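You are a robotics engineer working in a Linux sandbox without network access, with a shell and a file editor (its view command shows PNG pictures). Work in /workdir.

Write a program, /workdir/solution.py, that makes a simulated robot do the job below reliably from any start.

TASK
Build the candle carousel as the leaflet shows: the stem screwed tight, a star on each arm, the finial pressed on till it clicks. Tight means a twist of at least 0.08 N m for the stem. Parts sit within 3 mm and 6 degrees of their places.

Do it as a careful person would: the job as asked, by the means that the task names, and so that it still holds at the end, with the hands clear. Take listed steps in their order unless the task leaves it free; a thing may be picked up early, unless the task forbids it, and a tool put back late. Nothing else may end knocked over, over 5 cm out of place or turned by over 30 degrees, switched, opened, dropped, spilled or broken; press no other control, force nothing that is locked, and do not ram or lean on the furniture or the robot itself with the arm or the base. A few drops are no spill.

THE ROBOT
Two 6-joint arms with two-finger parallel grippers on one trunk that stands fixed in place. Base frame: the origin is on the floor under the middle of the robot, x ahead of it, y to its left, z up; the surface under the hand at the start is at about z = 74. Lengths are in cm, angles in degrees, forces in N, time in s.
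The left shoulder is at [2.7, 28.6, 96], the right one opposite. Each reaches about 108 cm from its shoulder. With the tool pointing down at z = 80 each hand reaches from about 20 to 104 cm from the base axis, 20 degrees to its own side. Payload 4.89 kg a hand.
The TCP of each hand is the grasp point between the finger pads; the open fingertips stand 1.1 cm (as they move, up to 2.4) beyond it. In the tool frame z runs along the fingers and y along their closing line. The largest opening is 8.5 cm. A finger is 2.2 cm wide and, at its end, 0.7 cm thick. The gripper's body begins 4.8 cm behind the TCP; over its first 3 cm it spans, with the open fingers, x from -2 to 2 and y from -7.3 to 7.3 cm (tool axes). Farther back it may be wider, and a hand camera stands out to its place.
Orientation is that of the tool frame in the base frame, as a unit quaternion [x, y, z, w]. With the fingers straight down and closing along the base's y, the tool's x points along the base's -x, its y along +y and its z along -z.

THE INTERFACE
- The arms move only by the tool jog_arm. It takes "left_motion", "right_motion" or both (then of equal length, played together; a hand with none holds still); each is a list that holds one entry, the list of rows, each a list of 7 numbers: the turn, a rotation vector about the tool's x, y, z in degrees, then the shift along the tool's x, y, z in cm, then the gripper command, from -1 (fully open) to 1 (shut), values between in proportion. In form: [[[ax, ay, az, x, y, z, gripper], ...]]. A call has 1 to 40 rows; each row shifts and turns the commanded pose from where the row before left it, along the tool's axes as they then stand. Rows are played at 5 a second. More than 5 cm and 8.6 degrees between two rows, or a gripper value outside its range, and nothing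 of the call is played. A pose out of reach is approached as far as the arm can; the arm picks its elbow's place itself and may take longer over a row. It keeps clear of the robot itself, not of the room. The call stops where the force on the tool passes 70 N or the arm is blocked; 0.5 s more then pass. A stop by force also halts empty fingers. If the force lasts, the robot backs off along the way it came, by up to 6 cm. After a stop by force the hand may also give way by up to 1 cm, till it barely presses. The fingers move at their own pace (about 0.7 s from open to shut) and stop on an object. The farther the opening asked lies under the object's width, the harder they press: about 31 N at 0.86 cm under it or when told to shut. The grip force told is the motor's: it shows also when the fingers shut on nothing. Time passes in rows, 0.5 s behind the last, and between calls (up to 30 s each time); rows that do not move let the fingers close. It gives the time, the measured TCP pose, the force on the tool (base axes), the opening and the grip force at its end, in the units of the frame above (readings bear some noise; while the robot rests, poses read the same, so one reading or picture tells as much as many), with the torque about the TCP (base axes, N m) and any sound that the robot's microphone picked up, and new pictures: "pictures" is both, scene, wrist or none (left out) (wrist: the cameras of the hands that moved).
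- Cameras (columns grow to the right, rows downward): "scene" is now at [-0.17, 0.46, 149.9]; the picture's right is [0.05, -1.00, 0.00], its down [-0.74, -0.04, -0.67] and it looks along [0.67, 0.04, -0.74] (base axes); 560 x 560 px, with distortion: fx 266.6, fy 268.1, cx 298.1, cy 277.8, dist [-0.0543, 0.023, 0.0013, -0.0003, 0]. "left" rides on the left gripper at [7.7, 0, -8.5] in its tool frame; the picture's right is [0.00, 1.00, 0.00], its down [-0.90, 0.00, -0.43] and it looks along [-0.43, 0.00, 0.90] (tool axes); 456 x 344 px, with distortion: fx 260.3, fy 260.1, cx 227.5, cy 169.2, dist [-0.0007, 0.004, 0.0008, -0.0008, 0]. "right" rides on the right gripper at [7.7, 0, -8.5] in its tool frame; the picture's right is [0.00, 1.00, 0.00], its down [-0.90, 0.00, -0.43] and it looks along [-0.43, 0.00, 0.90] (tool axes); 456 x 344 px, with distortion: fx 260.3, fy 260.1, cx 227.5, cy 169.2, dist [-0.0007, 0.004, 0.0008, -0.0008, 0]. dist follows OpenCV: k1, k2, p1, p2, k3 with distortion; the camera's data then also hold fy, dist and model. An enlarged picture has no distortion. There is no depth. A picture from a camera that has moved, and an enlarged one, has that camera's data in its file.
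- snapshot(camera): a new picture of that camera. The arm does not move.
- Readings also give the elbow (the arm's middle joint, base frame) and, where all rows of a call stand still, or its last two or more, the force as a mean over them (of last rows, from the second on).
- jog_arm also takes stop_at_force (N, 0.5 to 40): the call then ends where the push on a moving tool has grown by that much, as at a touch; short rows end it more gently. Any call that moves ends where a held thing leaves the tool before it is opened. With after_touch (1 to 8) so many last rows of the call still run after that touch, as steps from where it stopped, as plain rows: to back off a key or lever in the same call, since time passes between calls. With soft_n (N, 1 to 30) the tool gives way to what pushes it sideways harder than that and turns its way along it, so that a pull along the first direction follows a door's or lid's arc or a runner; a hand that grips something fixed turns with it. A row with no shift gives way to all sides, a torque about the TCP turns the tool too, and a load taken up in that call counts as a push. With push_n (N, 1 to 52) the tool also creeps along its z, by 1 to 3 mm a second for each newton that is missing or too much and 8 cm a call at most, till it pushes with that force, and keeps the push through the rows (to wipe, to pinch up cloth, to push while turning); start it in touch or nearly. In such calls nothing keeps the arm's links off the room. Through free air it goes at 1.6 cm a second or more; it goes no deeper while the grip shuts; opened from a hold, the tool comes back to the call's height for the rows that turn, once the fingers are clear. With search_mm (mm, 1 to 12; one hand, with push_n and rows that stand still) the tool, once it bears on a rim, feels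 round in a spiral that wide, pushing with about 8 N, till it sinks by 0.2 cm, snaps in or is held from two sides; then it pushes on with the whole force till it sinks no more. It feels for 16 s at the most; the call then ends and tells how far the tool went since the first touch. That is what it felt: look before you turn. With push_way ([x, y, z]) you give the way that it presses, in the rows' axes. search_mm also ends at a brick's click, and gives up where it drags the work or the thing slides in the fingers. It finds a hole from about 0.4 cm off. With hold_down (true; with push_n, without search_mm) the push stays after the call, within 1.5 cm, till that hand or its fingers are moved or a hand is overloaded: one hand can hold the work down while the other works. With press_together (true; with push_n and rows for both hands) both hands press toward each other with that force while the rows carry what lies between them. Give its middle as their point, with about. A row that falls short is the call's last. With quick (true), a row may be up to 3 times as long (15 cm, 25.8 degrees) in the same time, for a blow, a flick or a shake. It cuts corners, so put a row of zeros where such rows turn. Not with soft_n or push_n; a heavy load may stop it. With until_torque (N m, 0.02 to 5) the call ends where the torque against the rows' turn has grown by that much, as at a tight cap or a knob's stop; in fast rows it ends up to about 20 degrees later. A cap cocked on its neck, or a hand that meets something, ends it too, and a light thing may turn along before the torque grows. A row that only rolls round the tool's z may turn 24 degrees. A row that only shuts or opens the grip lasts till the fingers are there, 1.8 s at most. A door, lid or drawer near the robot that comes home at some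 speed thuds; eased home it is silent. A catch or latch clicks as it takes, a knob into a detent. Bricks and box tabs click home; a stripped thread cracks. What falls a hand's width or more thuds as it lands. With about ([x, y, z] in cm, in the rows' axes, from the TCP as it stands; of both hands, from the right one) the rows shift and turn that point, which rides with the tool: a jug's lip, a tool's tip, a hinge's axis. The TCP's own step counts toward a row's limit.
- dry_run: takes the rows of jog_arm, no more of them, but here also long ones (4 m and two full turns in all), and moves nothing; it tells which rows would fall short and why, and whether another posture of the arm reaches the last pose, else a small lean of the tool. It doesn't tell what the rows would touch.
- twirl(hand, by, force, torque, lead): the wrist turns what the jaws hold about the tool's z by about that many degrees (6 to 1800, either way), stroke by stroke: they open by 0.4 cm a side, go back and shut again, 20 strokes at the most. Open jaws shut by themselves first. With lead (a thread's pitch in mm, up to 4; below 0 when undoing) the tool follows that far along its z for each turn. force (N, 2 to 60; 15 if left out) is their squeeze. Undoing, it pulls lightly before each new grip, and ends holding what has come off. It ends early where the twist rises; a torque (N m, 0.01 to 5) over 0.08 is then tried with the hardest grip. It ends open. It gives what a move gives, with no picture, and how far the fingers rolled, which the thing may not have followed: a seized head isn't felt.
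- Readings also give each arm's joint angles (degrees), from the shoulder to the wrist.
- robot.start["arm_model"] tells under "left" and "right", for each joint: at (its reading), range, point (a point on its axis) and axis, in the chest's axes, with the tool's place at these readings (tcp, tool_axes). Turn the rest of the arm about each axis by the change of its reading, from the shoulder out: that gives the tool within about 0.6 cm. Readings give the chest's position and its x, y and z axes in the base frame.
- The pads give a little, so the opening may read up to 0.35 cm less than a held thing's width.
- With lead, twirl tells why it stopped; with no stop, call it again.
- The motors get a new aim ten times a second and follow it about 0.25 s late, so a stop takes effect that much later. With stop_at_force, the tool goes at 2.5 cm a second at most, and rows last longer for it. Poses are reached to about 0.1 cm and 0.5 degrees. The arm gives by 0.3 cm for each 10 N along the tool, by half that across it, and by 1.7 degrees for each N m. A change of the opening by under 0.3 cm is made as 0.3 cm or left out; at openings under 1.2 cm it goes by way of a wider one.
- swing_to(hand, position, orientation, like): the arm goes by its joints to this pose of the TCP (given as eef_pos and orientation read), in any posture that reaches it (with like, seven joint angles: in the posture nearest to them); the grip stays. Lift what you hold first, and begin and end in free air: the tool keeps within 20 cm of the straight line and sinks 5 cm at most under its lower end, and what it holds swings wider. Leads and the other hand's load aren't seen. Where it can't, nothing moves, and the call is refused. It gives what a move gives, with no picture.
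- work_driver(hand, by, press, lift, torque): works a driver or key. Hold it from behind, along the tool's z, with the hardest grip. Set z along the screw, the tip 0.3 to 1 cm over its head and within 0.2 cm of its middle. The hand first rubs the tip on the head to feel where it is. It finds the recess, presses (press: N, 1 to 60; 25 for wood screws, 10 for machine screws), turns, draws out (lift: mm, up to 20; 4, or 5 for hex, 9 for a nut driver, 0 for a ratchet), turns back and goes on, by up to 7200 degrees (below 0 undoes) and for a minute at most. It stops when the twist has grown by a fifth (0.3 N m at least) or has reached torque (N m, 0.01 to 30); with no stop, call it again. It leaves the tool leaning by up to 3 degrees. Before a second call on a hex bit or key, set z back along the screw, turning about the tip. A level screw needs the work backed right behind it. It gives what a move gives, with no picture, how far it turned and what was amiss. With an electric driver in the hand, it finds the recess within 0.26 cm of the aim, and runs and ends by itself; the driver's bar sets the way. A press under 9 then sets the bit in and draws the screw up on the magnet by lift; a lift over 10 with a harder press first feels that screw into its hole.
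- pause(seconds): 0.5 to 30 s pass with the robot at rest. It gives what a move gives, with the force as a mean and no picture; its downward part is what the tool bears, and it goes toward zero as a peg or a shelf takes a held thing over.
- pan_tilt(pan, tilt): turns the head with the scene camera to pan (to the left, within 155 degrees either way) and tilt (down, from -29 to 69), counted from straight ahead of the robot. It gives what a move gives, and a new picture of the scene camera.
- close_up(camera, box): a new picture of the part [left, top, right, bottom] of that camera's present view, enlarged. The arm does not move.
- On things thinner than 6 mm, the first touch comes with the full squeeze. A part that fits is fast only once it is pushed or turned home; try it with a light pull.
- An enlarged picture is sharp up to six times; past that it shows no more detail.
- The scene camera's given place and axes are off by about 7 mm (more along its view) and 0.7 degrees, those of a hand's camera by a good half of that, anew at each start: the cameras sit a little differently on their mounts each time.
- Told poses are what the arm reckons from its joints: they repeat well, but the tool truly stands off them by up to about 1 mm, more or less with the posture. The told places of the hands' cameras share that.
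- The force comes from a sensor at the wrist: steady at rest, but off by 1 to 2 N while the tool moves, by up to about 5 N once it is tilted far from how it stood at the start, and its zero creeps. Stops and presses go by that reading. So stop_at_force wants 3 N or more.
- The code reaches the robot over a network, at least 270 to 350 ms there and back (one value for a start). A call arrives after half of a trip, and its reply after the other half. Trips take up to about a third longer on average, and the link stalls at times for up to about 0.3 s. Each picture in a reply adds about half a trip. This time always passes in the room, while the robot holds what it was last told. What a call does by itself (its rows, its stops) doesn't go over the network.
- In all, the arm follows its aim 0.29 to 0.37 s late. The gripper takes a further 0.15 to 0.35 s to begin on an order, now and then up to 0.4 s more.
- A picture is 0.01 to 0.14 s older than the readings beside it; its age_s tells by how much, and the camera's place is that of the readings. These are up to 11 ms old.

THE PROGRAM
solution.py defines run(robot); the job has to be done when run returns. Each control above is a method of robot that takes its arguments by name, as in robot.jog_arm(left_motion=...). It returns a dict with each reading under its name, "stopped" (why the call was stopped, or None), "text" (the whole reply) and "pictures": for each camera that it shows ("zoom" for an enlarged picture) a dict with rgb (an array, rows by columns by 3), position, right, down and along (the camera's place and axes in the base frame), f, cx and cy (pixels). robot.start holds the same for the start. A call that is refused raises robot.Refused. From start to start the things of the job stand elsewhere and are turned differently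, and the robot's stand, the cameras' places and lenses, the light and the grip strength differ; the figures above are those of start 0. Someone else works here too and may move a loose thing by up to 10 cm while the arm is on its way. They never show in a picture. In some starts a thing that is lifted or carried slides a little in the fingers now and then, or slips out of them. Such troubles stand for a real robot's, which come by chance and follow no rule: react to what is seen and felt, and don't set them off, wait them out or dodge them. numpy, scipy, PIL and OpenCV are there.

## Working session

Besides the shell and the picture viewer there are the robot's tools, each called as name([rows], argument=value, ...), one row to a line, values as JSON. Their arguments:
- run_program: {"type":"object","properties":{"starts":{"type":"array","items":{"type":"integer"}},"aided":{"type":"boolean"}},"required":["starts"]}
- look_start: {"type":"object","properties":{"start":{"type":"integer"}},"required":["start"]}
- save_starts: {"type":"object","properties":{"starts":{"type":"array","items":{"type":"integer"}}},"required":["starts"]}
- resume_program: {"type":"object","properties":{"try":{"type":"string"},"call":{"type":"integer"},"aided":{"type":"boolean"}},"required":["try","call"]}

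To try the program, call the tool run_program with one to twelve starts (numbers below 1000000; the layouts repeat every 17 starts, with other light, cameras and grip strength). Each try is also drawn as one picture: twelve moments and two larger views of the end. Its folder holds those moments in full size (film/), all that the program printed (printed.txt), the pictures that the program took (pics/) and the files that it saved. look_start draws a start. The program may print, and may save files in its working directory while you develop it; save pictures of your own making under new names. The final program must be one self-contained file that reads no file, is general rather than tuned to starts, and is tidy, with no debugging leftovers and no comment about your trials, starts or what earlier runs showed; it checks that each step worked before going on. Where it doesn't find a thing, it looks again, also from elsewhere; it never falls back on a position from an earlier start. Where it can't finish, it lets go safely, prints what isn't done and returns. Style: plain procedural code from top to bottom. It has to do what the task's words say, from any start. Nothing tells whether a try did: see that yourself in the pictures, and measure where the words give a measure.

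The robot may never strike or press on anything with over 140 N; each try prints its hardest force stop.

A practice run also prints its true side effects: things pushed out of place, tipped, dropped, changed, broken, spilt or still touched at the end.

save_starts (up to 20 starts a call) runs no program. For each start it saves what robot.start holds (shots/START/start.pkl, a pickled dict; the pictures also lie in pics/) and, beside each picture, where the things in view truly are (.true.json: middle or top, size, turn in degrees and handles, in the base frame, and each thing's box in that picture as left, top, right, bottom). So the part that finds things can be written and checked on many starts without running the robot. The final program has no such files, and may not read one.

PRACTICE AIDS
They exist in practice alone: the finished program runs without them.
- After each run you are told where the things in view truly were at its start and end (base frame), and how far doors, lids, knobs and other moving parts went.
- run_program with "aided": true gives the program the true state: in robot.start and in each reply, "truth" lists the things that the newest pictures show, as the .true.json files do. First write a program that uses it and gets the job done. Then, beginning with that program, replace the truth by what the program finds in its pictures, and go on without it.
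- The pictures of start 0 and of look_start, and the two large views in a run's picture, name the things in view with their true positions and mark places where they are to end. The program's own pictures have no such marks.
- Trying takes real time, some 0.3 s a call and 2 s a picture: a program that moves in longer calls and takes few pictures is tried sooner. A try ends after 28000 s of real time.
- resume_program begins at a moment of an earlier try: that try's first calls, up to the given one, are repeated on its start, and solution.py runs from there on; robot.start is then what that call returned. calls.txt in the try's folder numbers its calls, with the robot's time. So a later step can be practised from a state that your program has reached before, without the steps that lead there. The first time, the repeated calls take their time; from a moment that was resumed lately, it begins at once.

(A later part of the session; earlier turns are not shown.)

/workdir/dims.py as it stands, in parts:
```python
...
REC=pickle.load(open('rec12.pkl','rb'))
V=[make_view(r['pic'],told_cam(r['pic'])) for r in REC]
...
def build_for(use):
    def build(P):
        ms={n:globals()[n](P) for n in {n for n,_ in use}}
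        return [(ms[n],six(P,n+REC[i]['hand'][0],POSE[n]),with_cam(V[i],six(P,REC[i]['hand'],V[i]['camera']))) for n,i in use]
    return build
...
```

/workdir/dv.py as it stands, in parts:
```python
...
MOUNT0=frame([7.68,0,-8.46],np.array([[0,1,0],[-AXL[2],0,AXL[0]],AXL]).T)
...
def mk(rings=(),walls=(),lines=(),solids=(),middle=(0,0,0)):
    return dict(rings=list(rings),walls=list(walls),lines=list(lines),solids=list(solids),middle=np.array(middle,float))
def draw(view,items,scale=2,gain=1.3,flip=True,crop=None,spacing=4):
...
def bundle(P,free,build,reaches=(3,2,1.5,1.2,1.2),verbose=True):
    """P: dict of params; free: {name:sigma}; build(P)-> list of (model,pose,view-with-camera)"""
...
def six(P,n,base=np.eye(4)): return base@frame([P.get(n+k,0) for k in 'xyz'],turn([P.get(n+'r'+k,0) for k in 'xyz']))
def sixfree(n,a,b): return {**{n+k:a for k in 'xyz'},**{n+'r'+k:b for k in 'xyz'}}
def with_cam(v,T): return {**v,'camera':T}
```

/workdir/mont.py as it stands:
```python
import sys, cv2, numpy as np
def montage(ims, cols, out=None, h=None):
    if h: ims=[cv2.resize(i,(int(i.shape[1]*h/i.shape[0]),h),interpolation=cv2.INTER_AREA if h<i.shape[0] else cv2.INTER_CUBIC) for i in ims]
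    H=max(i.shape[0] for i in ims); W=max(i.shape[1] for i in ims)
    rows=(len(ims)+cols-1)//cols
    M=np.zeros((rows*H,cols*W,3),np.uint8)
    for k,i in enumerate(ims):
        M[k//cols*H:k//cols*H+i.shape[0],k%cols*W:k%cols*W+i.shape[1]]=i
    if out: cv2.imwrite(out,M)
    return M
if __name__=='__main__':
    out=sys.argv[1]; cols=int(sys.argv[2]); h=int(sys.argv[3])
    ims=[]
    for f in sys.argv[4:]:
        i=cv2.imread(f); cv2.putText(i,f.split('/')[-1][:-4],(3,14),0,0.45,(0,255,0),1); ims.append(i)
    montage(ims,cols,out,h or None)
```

View /workdir/v/a.png

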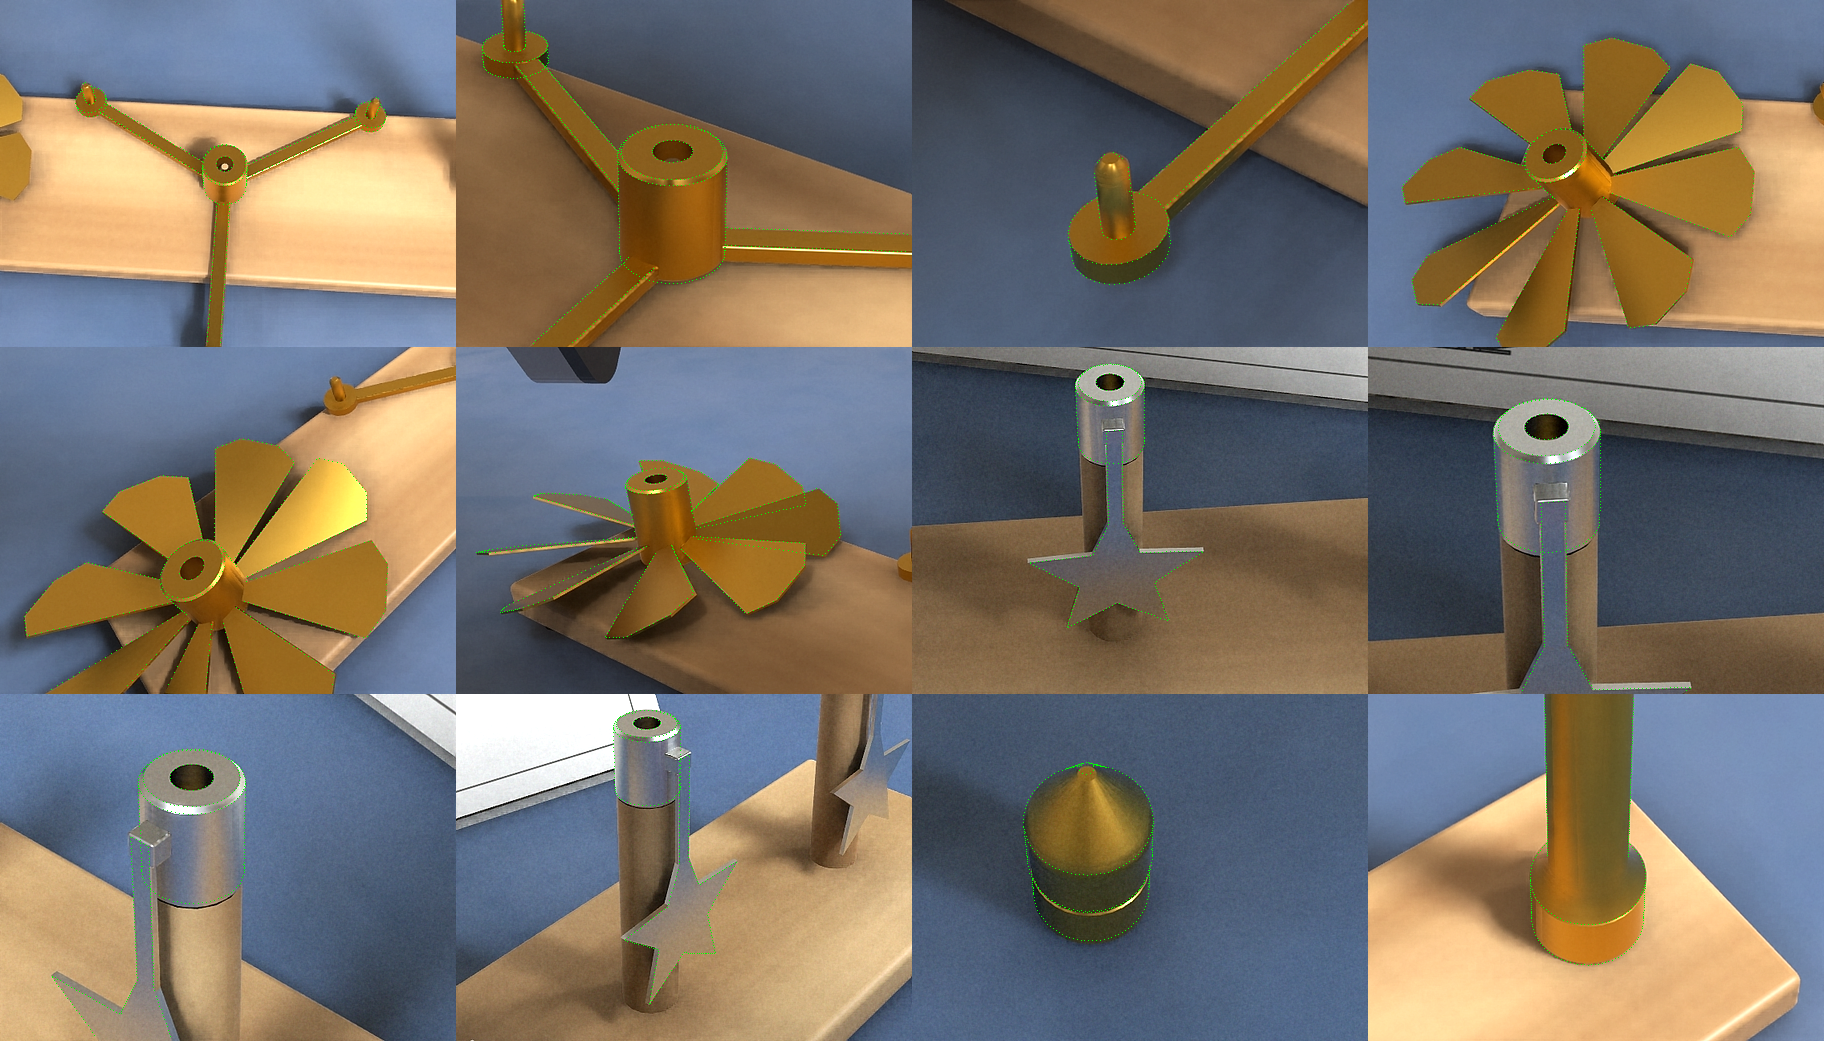

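```bash
cd /workdir
cat > d4.py <<'E'
from dims import *
ims=[cv2.convertScaleAbs(V[i]['rgb'][:,:,::-1],alpha=1.6) for i in range(14)]
for i in range(14): print(i,REC[i]['gap'],V[i]['f'],V[i]['middle'],V[i]['rgb'].shape)
montage([ims[i] for i in (0,1,2,3,4,5,6,7,8,10,12,13)],4,'v/a.png')
E
python3 d4.py
```

```text
0 8.51 820.9 [ 581.9 -112.6] (347, 456, 3)
1 8.51 820.9 [-130.5 -112.8] (347, 456, 3)
2 6.05 652.4 [226.5 -16.6] (347, 456, 3)
3 4.05 820.9 [226.2 -65.7] (347, 456, 3)
4 2.53 820.9 [226.2 -65.7] (347, 456, 3)
5 1.23 820.9 [226.2 -65.7] (347, 456, 3)
6 0.0 940.3 [226.1 -75.2] (347, 456, 3)
7 8.51 820.9 [ 581.9 -112.6] (347, 456, 3)
8 8.51 820.9 [-130.5 -112.8] (347, 456, 3)
9 6.05 652.4 [226.5 -16.6] (347, 456, 3)
10 4.05 820.9 [226.2 -65.7] (347, 456, 3)
11 2.53 820.9 [226.2 -65.7] (347, 456, 3)
12 1.23 820.9 [226.2 -65.7] (347, 456, 3)
13 0.0 940.3 [226.1 -75.2] (347, 456, 3)
```

View /workdir/v/a.png

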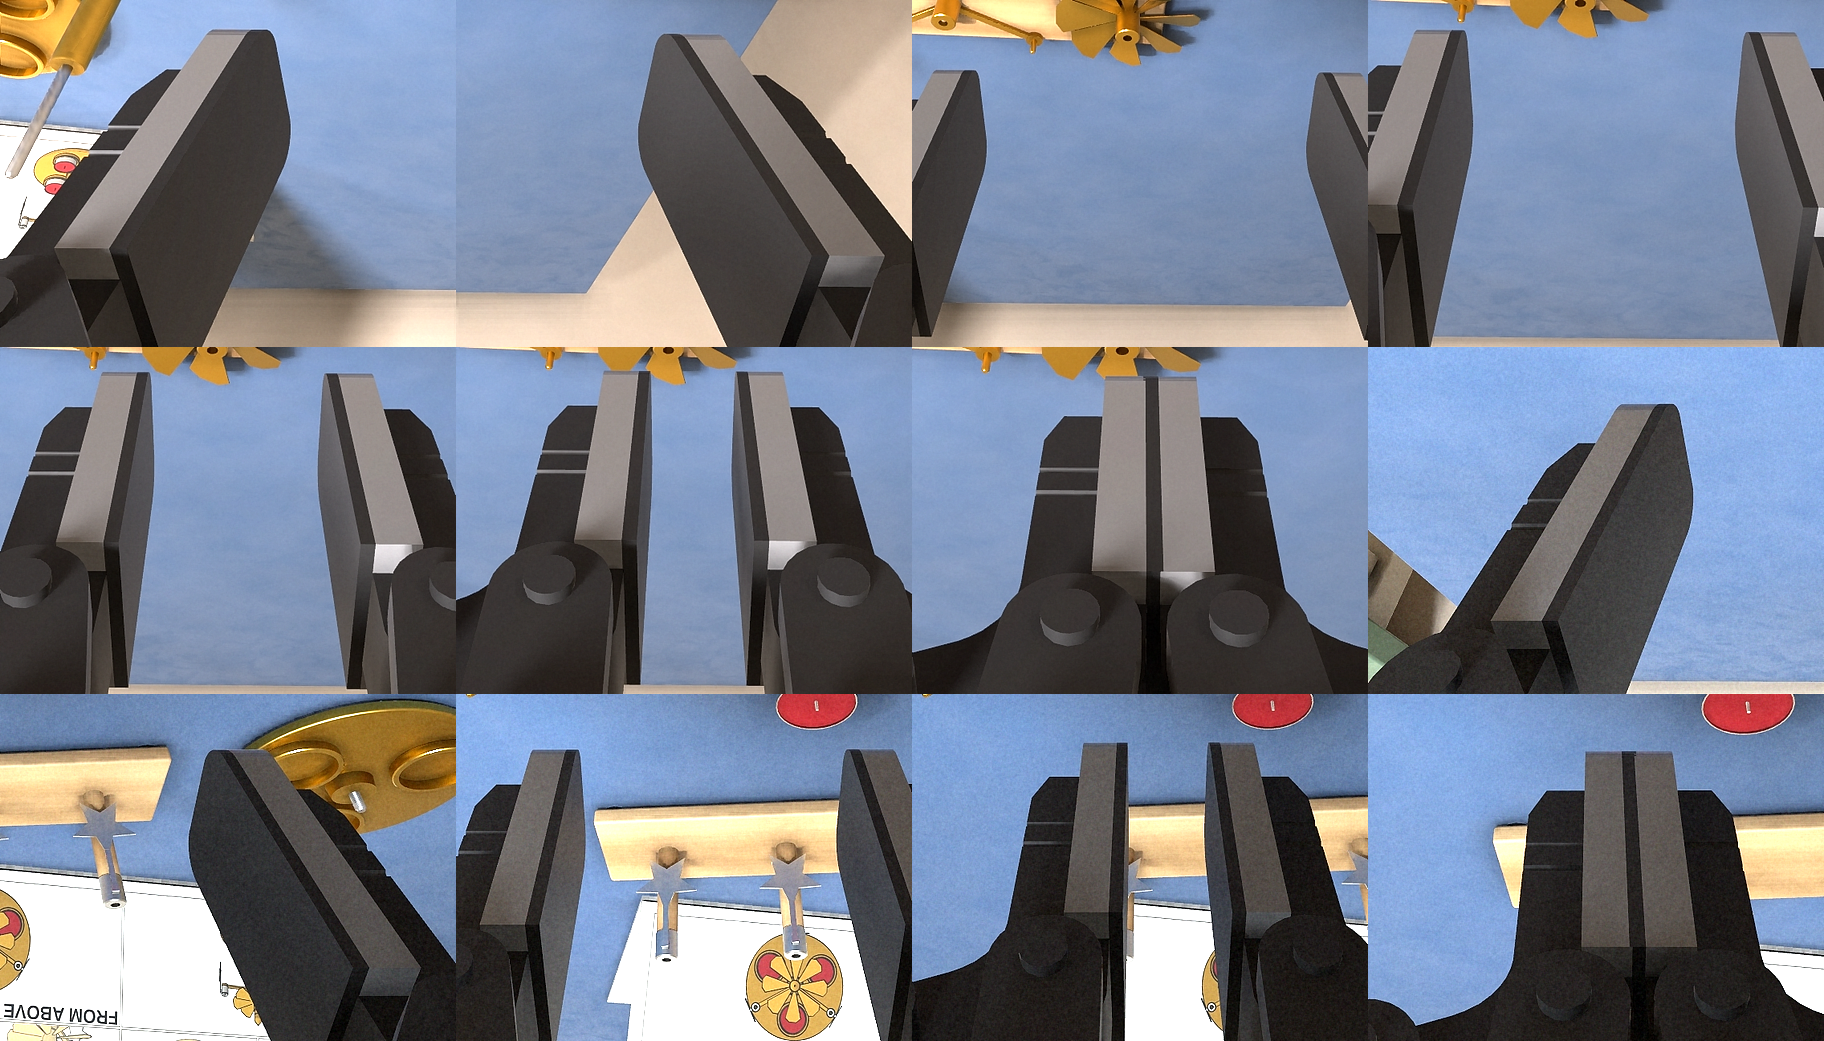

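```bash
cd /workdir && cat > d5.py <<'E'
from dims import *
P=pickle.load(open('P2.pkl','rb'))
P.update(e0=1.08,px=1.1,py0=0.0,py1=0.11,py2=0.72,pl0=0.2,pl1=3.1,pxb=1.1,ptip=0.25)
def pads(P,gap):
    tip=P['e0']+np.sqrt(5.749**2-(gap/2-0.57)**2)-4.4;L=[]
    for s in (-1,1):
        y0,y1,y2=[s*(gap/2+P[k]) for k in ('py0','py1','py2')]
        a,b=tip-0.6,tip-P['pl1']
        L+=[((P['px'],y1,a),(P['px'],y1,tip-2.9)),((P['px'],y2,a),(P['px'],y2,tip-2.9)),((P['px'],y1+s*0.05,b),(P['px'],y2-s*0.05,b))]
        L+=[((P['px']-0.05,y1,tip-P['ptip']),(P['px']-0.05,y2-s*0.05,tip-P['ptip']))]
        if gap>2: L+=[((-P['pxb'],y0,a),(-P['pxb'],y0,tip-3.2)),((0.5,y0,tip),(-0.5,y0,tip))]
    return mk(lines=L,middle=(0,0,0))
def fb(P,idx):
    return [(pads(P,REC[i]['gap']),np.eye(4),with_cam(V[i],six(P,REC[i]['hand'],MOUNT0))) for i in idx]
if __name__=='__main__':
    for h in ('left','right'): print(h,[round(P[h+k],3) for k in ('x','y','z','rx','ry','rz')])
    montage([draw(v,[(m,T)],2,1.8,False) for m,T,v in fb(P,(0,3,6,7,10,13))],3,'v/a.png')
E
python3 d5.py
```

```text
left [np.float64(-0.143), np.float64(0.107), np.float64(0.674), np.float64(0.183), np.float64(-0.12), np.float64(-0.257)]
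right [np.float64(-0.4), np.float64(-0.349), np.float64(0.098), np.float64(-0.122), np.float64(-0.196), np.float64(0.062)]
```

View /workdir/v/a.png

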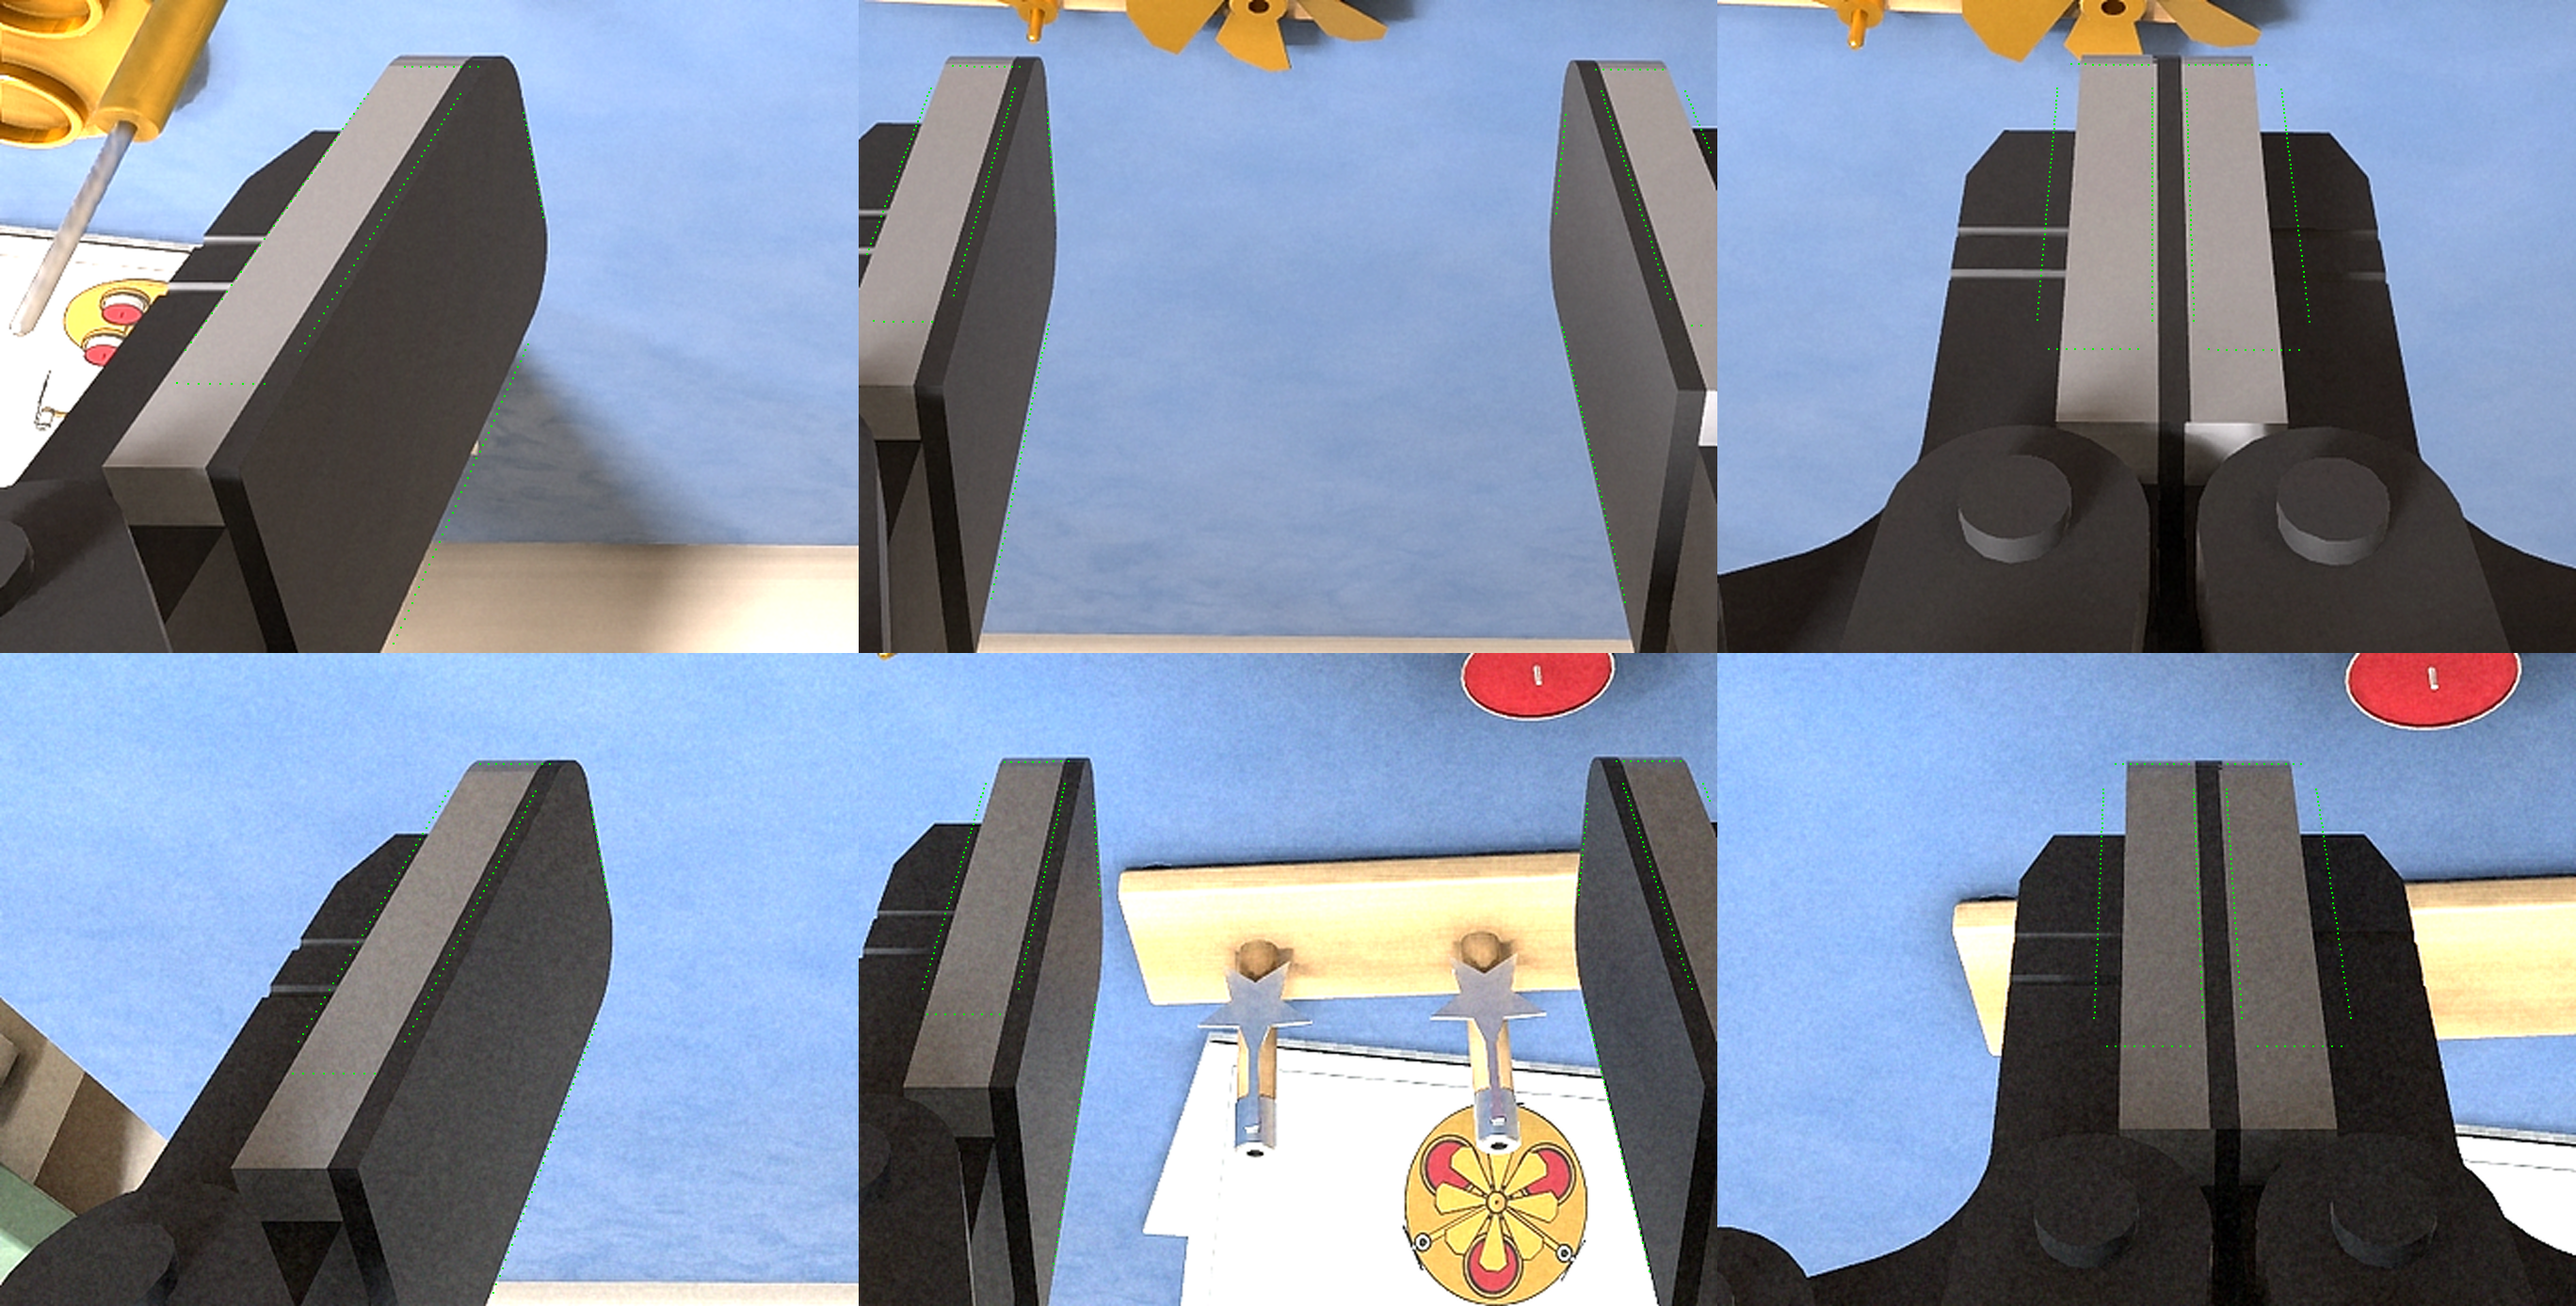

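```bash
cd /workdir && cat > d6.py <<'E'
from d5 import *
P.update(py1=0.13,py2=0.65,pl1=3.75,ptip=0.2)
idx=[0,1,2,3,4,5,7,8,9,10,11,12]
P=bundle(P,{**sixfree('left',.3,.4),**sixfree('right',.3,.4)},lambda P:fb(P,idx),reaches=(6,4,3,2,1.5))
P=bundle(P,{**sixfree('left',.3,.4),**sixfree('right',.3,.4),**{k:.1 for k in 'py0 py1 py2 pl1 pxb ptip'.split()}},lambda P:fb(P,idx),reaches=(3,2,1.5,1.2,1.2))
pickle.dump(P,open('P3.pkl','wb'))
for sub in ([0,1,4,7,8,11],[0,1,5,7,8,12],[2,4,9,11],[0,1,7,8],[3,10]):
    print(sub);bundle(P,{**sixfree('left',.3,.4),**sixfree('right',.3,.4)},lambda P:fb(P,sub),reaches=(2,1.5,1.2,1.2))
montage([draw(v,[(m,T)],2,1.8,False) for m,T,v in fb(P,(0,3,5,7,10,12))],3,'v/a.png')
# world calibration from all parts
Q=dict(P)
fr={**sixfree('left',.3,.4),**sixfree('right',.3,.4)}
for n,i in USE:
    h=REC[i]['hand'][0]
    fr.update({n+h+k:.2 for k in 'xyz'})
    if n in('base','crown','fan','star'): fr[n+h+'rz']=1
P2=pickle.load(open('P2.pkl','rb'))
Q=bundle(P2,fr,build_for(USE),reaches=(2,1.5,1.2,1.2,1.2))
pickle.dump(Q,open('P4.pkl','wb'))
E
time python3 d6.py
```

```text
leftx=-0.122(0.012) lefty=0.167(0.015) leftz=0.660(0.004) leftrx=0.019(0.095) leftry=-0.180(0.056) leftrz=-0.340(0.028) rightx=-0.390(0.012) righty=-0.347(0.017) rightz=0.119(0.005) rightrx=-0.363(0.104) rightry=-0.242(0.054) rightrz=0.106(0.028)
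support [0.73 0.72 0.67 0.66 0.65 0.44 0.73 0.73 0.68 0.65 0.67 0.53]
leftx=-0.132(0.009) lefty=0.171(0.015) leftz=0.678(0.010) leftrx=0.245(0.086) leftry=-0.134(0.045) leftrz=-0.353(0.021) rightx=-0.398(0.010) righty=-0.327(0.018) rightz=0.130(0.011) rightrx=-0.055(0.097) rightry=-0.208(0.047) rightrz=0.094(0.023) py0=-0.019(0.003) py1=0.158(0.001) py2=0.660(0.002) pl1=3.700(0.009) pxb=1.055(0.007) ptip=0.221(0.010)
support [0.87 0.86 0.78 0.79 0.75 0.85 0.9  0.86 0.8  0.79 0.79 0.87]
[0, 1, 4, 7, 8, 11]
leftx=-0.129(0.013) lefty=0.167(0.013) leftz=0.683(0.005) leftrx=0.222(0.078) leftry=-0.150(0.059) leftrz=-0.352(0.028) rightx=-0.396(0.014) righty=-0.344(0.015) rightz=0.142(0.006) rightrx=-0.156(0.088) rightry=-0.212(0.061) rightrz=0.101(0.031)
support [0.87 0.86 0.75 0.91 0.87 0.79]
[0, 1, 5, 7, 8, 12]
leftx=-0.129(0.011) lefty=0.165(0.012) leftz=0.683(0.005) leftrx=0.212(0.077) leftry=-0.150(0.053) leftrz=-0.351(0.023) rightx=-0.395(0.012) righty=-0.338(0.014) rightz=0.139(0.006) rightrx=-0.119(0.084) rightry=-0.214(0.056) rightrz=0.102(0.026)
support [0.87 0.86 0.85 0.91 0.87 0.87]
[2, 4, 9, 11]
leftx=-0.152(0.020) lefty=0.144(0.025) leftz=0.651(0.009) leftrx=0.117(0.141) leftry=-0.037(0.098) leftrz=-0.391(0.058) rightx=-0.410(0.021) righty=-0.360(0.028) rightz=0.104(0.011) rightrx=-0.206(0.149) rightry=-0.158(0.097) rightrz=0.067(0.059)
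support [0.88 0.67 0.9  0.74]
[0, 1, 7, 8]
leftx=-0.136(0.022) lefty=0.171(0.015) leftz=0.682(0.005) leftrx=0.253(0.093) leftry=-0.124(0.092) leftrz=-0.369(0.049) rightx=-0.393(0.022) righty=-0.351(0.018) rightz=0.143(0.007) rightrx=-0.198(0.105) rightry=-0.223(0.089) rightrz=0.112(0.053)
support [0.88 0.86 0.91 0.87]
[3, 10]
leftx=-0.138(0.024) lefty=0.162(0.036) leftz=0.644(0.014) leftrx=0.238(0.195) leftry=-0.111(0.113) leftrz=-0.382(0.092) rightx=-0.406(0.024) righty=-0.358(0.036) rightz=0.092(0.014) rightrx=-0.170(0.190) rightry=-0.185(0.110) rightrz=0.062(0.088)
support [0.86 0.88]
leftx=-0.139(0.013) lefty=0.111(0.009) leftz=0.670(0.008) leftrx=0.182(0.019) leftry=-0.119(0.032) leftrz=-0.330(0.029) rightx=-0.396(0.011) righty=-0.328(0.010) rightz=0.092(0.007) rightrx=-0.080(0.024) rightry=-0.213(0.033) rightrz=0.097(0.052) tearx=0.117(0.002) teary=0.002(0.001) tearz=0.137(0.006) tealx=-0.090(0.002) tealy=0.029(0.002) tealz=-0.013(0.007) baserx=0.052(0.003) basery=-0.027(0.002) baserz=0.071(0.005) baserrz=-0.134(0.069) starrx=-0.035(0.002) starry=0.080(0.003) starrz=0.041(0.005) starrrz=-0.297(0.141) finialrx=0.071(0.003) finialry=-0.030(0.004) finialrz=0.098(0.007) crownlx=0.093(0.002) crownly=0.003(0.002) crownlz=-0.107(0.005) crownlrz=-0.098(0.044) fanlx=0.148(0.008) fanly=-0.002(0.004) fanlz=-0.113(0.006) fanlrz=-0.413(0.051) stemlx=-0.128(0.002) stemly=-0.064(0.002) stemlz=-0.082(0.006)
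support [0.74 0.51 0.74 0.81 0.61 0.83 0.72 0.63 0.6  0.81 0.5  0.6  0.57 0.64 0.52 0.5  0.64 0.53 0.45 0.62 0.52 0.51 0.63 0.57 0.61 0.62 0.61 0.6  0.47 0.53 0.63 0.64 0.5
 0.64 0.64 0.68 0.63 0.59 0.7  0.75 0.73 0.74 0.76 0.61 0.6  0.71 0.66 0.67 0.69]
real	0m42.944s
user	0m43.038s
sys	0m0.799s
```

View /workdir/v/a.png

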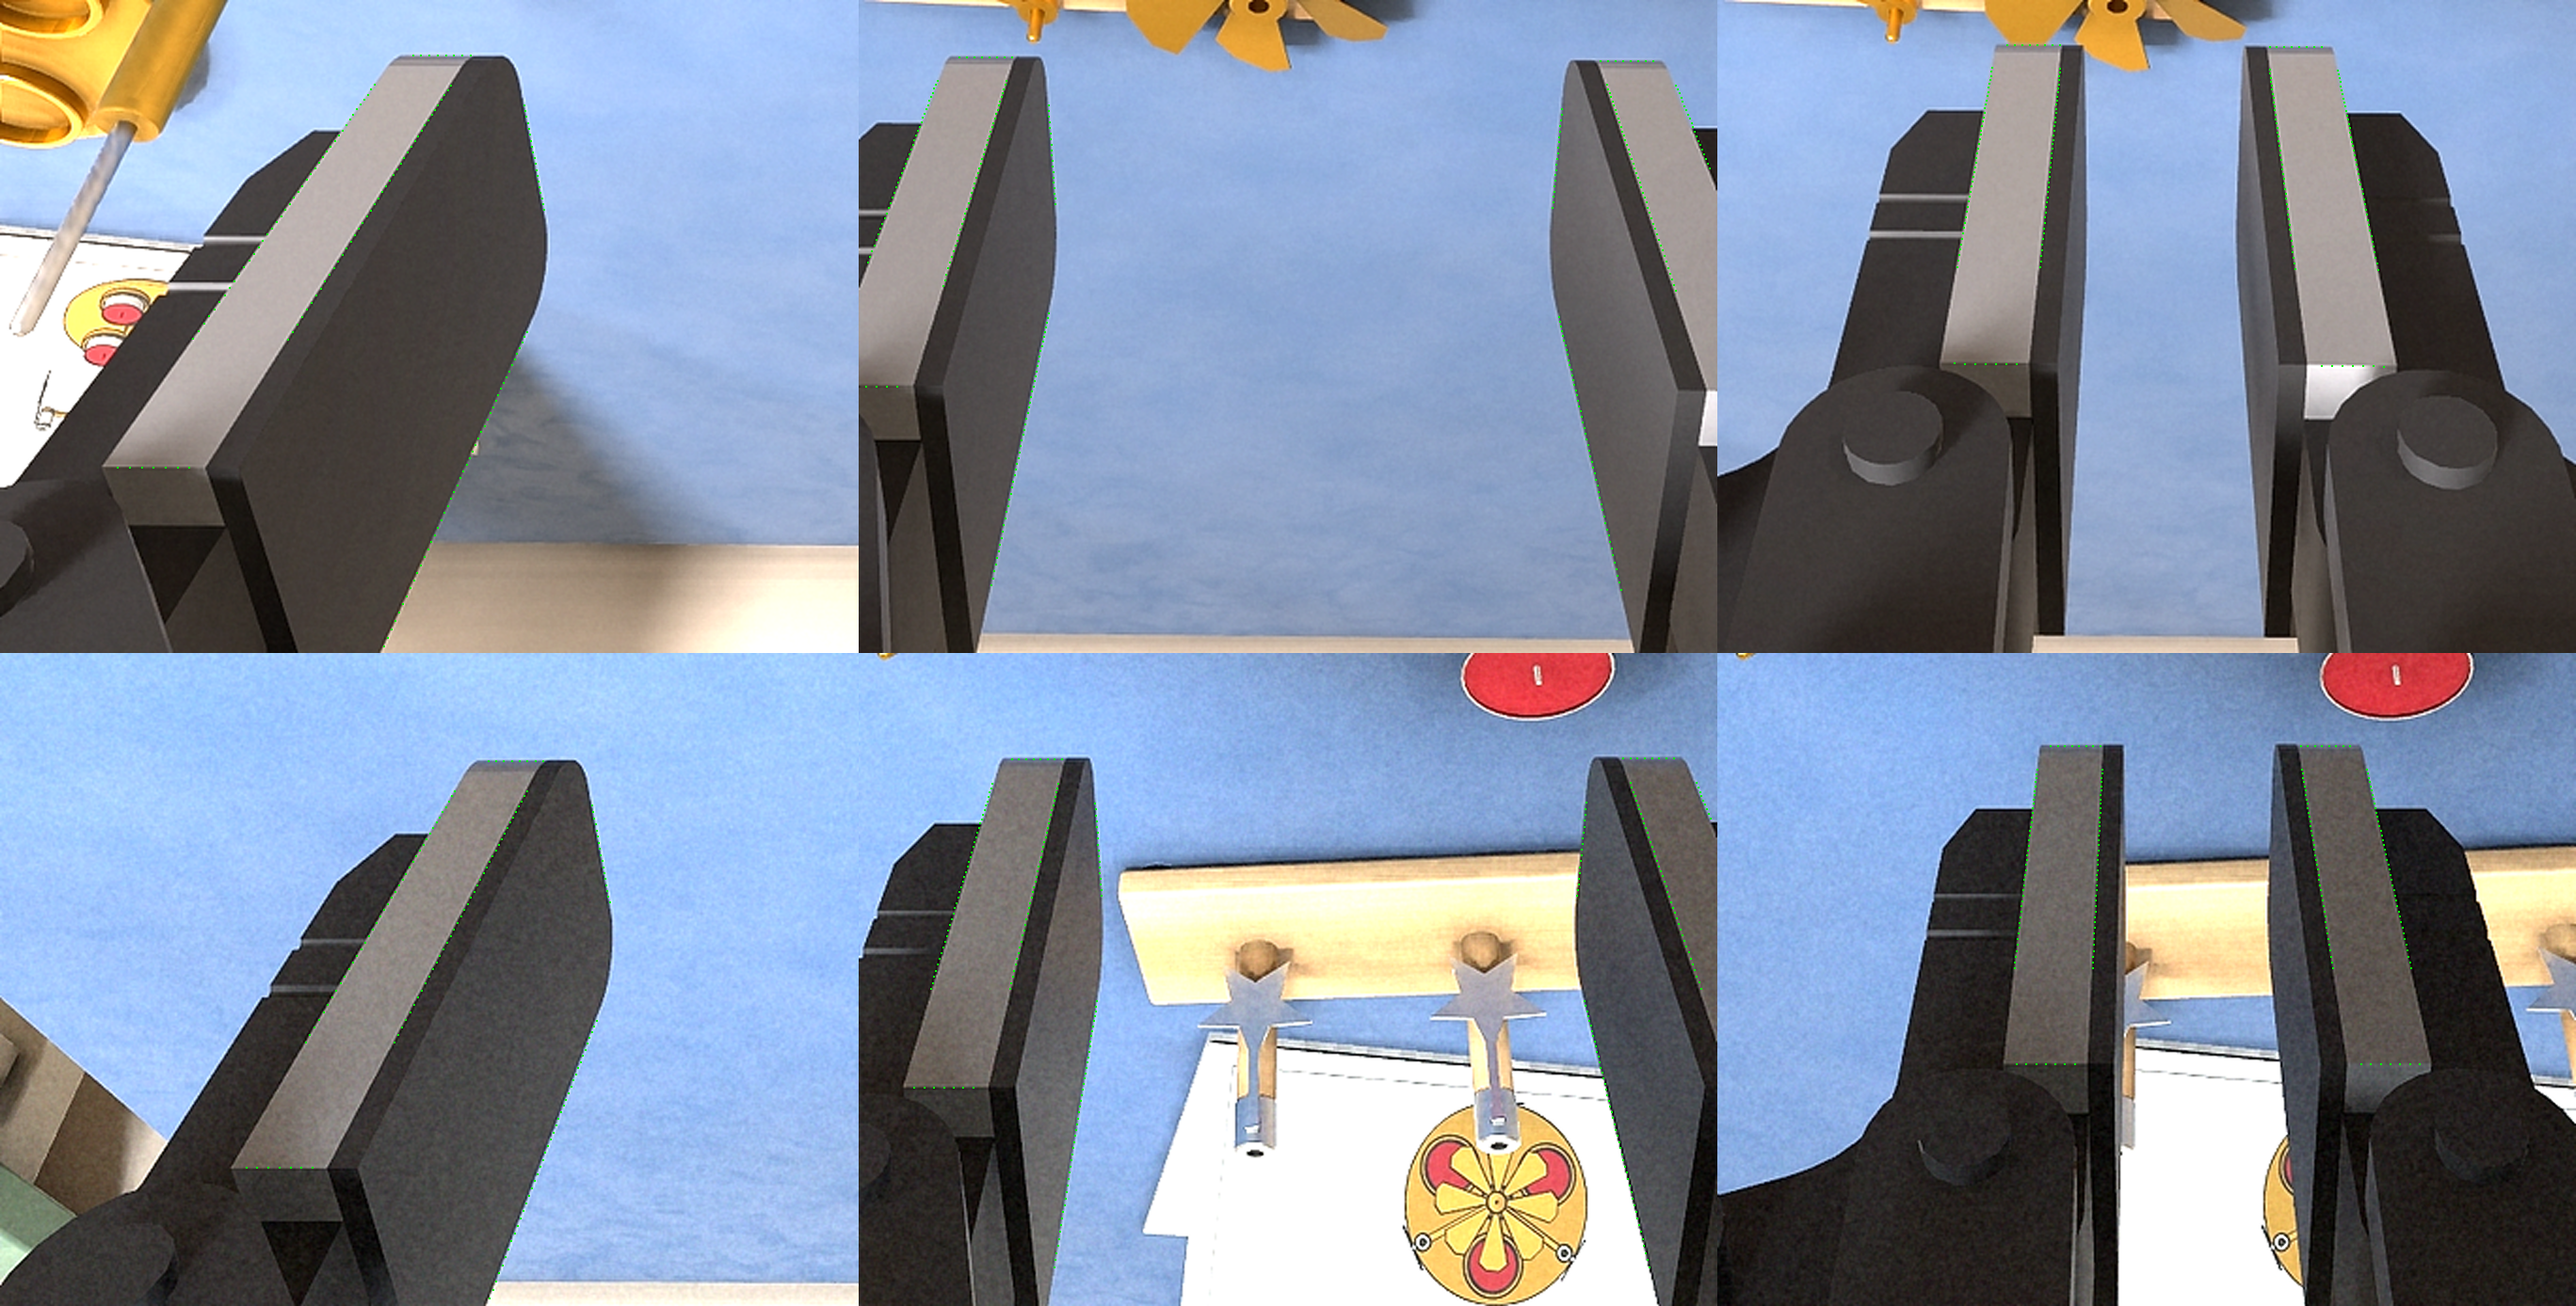

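```bash
cd /workdir
df -h . | tail -1; head -12 runs/012_start0/calls.txt | cut -c1-200; ls runs/012_start0/pics | head -6; cat runs/012_start0/pics/$(ls runs/012_start0/pics | grep json | sed -n 5p); echo; grep -h -i -E "twirl|twist|snap|heard|dry|short" runs/0*/printed.txt | cut -c1-420 | head -30; python3 cal1.py | grep -E "left|right"
```

```text
/dev/vda        252G  1.6G   80G   2% /
1 2.1 s jog_arm
2 3.9 s jog_arm
3 5.0 s jog_arm
4 6.4 s pause
5 6.7 s close_up
6 7.2 s close_up
7 9.1 s jog_arm
8 10.4 s pause
9 10.7 s close_up
10 12.7 s jog_arm
11 14.0 s pause
12 14.3 s close_up
000_left.json
000_left.png
000_right.json
000_right.png
000_scene.json
000_scene.png
{"position": [49.84, 34.96, 105.29], "right": [-0.0031, 1.0, -0.0015], "down": [0.703, 0.0032, 0.7112], "along": [0.7112, 0.0012, -0.703], "f": 820.9, "cx": -130.5, "cy": -112.8, "age_s": 0.043}
twirl    t196.6 l p[71.9 -0.05 87.2] F[0.48 -0.13 0.14] T[0.03 0.08 -0.02] gap 2.4 g0.0  ['fingers rolled: 1050.0', 'strokes: 7']
twirl    t220.8 l p[71.99 -0.02 87.23] F[0.45 -0.46 -0.2] T[0.09 0.09 -0.01] gap 2.31 g0.1 the twist at the wrist rose to the torque asked for ['fingers rolled: 41.0', 'strokes: 2', 'stopped: the twist at the wrist rose to the torque asked for']
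stopped: the twist at the wrist rose to the torque asked for
push     t461.1 r p[71.9 0.34 94.9] F[-1.6 -1.2 14.3] T[-0.06 -0.11 -0.01] gap 0.0 g24.3  ['heard: snap']
go       t79.1 r p[73.48 -18.43 91.05] F[-0.2 0.2 -0.3] T[-0.01 -0.02 0.0] gap 8.51 g0.0  ['right hand out of reach, approached as far as the arm can: row 9 (row 9: joint 6 at its end (1 is at the shoulder); short by 0.3 cm and 3.0 degrees)']
left cam [ -0.238  -0.237   0.576  -0.765   0.115  -0.134  74.027 -16.641  75.585   0.973] rms 0.0334
left tool [ -0.164  -0.247   0.403  -0.917  -0.055  -0.09   74.108 -16.632  75.696   0.976] rms 0.0303
right cam [ -0.401  -0.31    0.013  -0.061  -0.194  -0.057  74.219 -16.7    75.643   1.003] rms 0.0064
right tool [ -0.366  -0.446   0.004  -0.525  -0.288  -0.476  74.138 -16.628  75.658   1.001] rms 0.0075
```

```bash
cd /workdir && python3 - <<'E'
import pickle,cv2,numpy as np,json
from mont import montage
s=pickle.load(open('shots/3/start.pkl','rb'))
print({k:(v if k not in('pictures','text','arm_model') else '..') for k,v in s.items()})
print(s['arm_model']['right'])
print({k:v for k,v in s['pictures']['left'].items() if k!='rgb'})
import glob
print(open(glob.glob('shots/3/pics/*right*true.json')[0]).read()[:1500])
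ims=[]
for i in range(0,17,2):
    s=pickle.load(open(f'shots/{i}/start.pkl','rb'))
    ims+= [s['pictures'][h]['rgb'][::-1,::-1,::-1].copy() for h in ('left','right')]
montage(ims[:16],4,'v/a.png')
E
```

```text
{'stopped': None, 'text': '..', 'time': 0.0, 'left_eef_pos': [54.23, 14.24, 108.27], 'left_orientation': [-0.001, 1.0, 0.001, 0.0], 'left_wrist_force': [0.0, 0.0, 0.0], 'left_torque': [0.0, 0.0, 0.0], 'left_finger_gap': 8.53, 'left_grip_force': 0.1, 'left_joint angles': [16.0, 7.0, 0.0, 91.4, 98.4, 90.1, 16.1], 'left_elbow': [10.8, 39.89, 138.2], 'right_eef_pos': [57.16, -27.04, 104.52], 'right_orientation': [0.0, 1.0, 0.0, 0.0], 'right_wrist_force': [0.0, 0.0, 0.0], 'right_torque': [0.0, 0.0, 0.0], 'right_finger_gap': 8.53, 'right_grip_force': 0.0, 'right_joint angles': [1.8, 4.8, 0.0, 99.4, 104.2, 90.0, 1.8], 'right_elbow': [9.51, -41.21, 138.31], 'chest position': [-0.0, -0.0, 96.0], 'chest axes': [[1.0, -0.0004, 0.0], [0.0004, 1.0, 0.0], [0.0, 0.0, 1.0]], 'head pan, tilt': [1.1, 39.3], 'pictures': '..', 'arm_model': '..'}
{'at': [1.76, 4.84, 0.0, 99.38, 104.25, 89.99, 1.77], 'range': [[-170.0, 170.0], [-95.0, 112.0], [0.0, 0.0], [2.0, 164.0], [-66.0, 273.0], [-170.0, 170.0], [-175.0, 175.0]], 'point': [[6.0, -42.0, 0.0], [5.58, -28.21, 0.0], [5.58, -28.21, 0.0], [9.56, -41.19, 42.35], [47.55, -40.02, 32.72], [47.15, -27.33, 32.72], [57.15, -27.02, 22.72]], 'axis': [[0.0, 0.0, 1.0], [-0.0307, 0.9995, 0.0], [0.0, 0.0, 0.0], [-0.0307, 0.9995, 0.0], [0.0307, -0.9995, 0.0], [-0.9995, -0.0307, -0.0005], [0.0004, 0.0002, -1.0]], 'slides': [False, False, False, False, False, False, False], 'tcp': [57.16, -27.02, 8.52], 'tool_axes': [[-1.0, 0.0002, -0.0004], [0.0002, 1.0, 0.0002], [0.0004, 0.0002, -1.0]]}
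{'position': array([ 46.58,  14.19, 116.68]), 'right': array([-0.0035,  1.    ,  0.0012]), 'down': array([0.9023, 0.0026, 0.4311]), 'along': array([ 0.4311,  0.0026, -0.9023]), 'f': 260.3, 'cx': 227.5, 'cy': 169.2, 'fy': 260.1, 'dist': array([-0.0007,  0.004 ,  0.0008, -0.0008,  0.    ]), 'model': 'radial', 'age_s': 0.02}
{"time_s": 0.0, "things": [{"name": "carousel base", "centre": [85.6, -3.9, 75.3], "size": [14.2, 14.2, 2.7], "yaw": -65.0, "tilt": 0, "foot_top_z": [74.0, 76.7], "box": [308, 218, 383, 276]}, {"name": "red tea light", "centre": [75.8, -19.1, 74.7], "size": [3.8, 3.8, 1.5], "yaw": 153.0, "tilt": 0, "foot_top_z": [74.0, 75.5], "box": [261, 198, 284, 220]}, {"name": "red tea light", "centre": [76.1, -26.0, 74.7], "size": [3.8, 3.8, 1.5], "yaw": 164.0, "tilt": 0, "foot_top_z": [74.0, 75.5], "box": [223, 199, 245, 221]}, {"name": "red tea light", "centre": [75.8, -37.3, 74.7], "size": [3.8, 3.8, 1.5], "yaw": -145.0, "tilt": 0, "foot_top_z": [74.0, 75.5], "box": [158, 198, 182, 220]}, {"name": "three-armed crown", "centre": [89.3, 24.1, 76.1], "size": [12.3, 10.8, 1.8], "yaw": -64.0, "tilt": 0, "foot_top_z": [75.2, 77.0]}, {"name": "star charm", "centre": [94.9, -27.5, 78.9], "size": [1.6, 3.4, 5.6], "yaw": 167.0, "tilt": 0, "foot_top_z": [76.1, 81.7], "box": [218, 287, 235, 318]}, {"name": "star charm", "centre": [93.4, -34.3, 78.9], "size": [1.6, 3.4, 5.6], "yaw": 167.0, "tilt": 0, "foot_top_z": [76.1, 81.7], "box": [184, 281, 201, 313]}, {"name": "star charm", "centre": [91.8, -41.1, 78.9], "size": [1.6, 3.4, 5.6], "yaw": 167.0, "tilt": 0, "foot_top_z": [76.1, 81.7], "box": [147, 277, 165, 307]}, {"name": "fan wheel", "centre": [85.6, 35.6, 76.4], "size": [9.6, 9.6, 2.4], "yaw": -64.0, "tilt": 0, "foot_top_z": [75.2, 77.6]}, {"name": "stem", "centre": [95.1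, 15.8, 82.7], "size"
```

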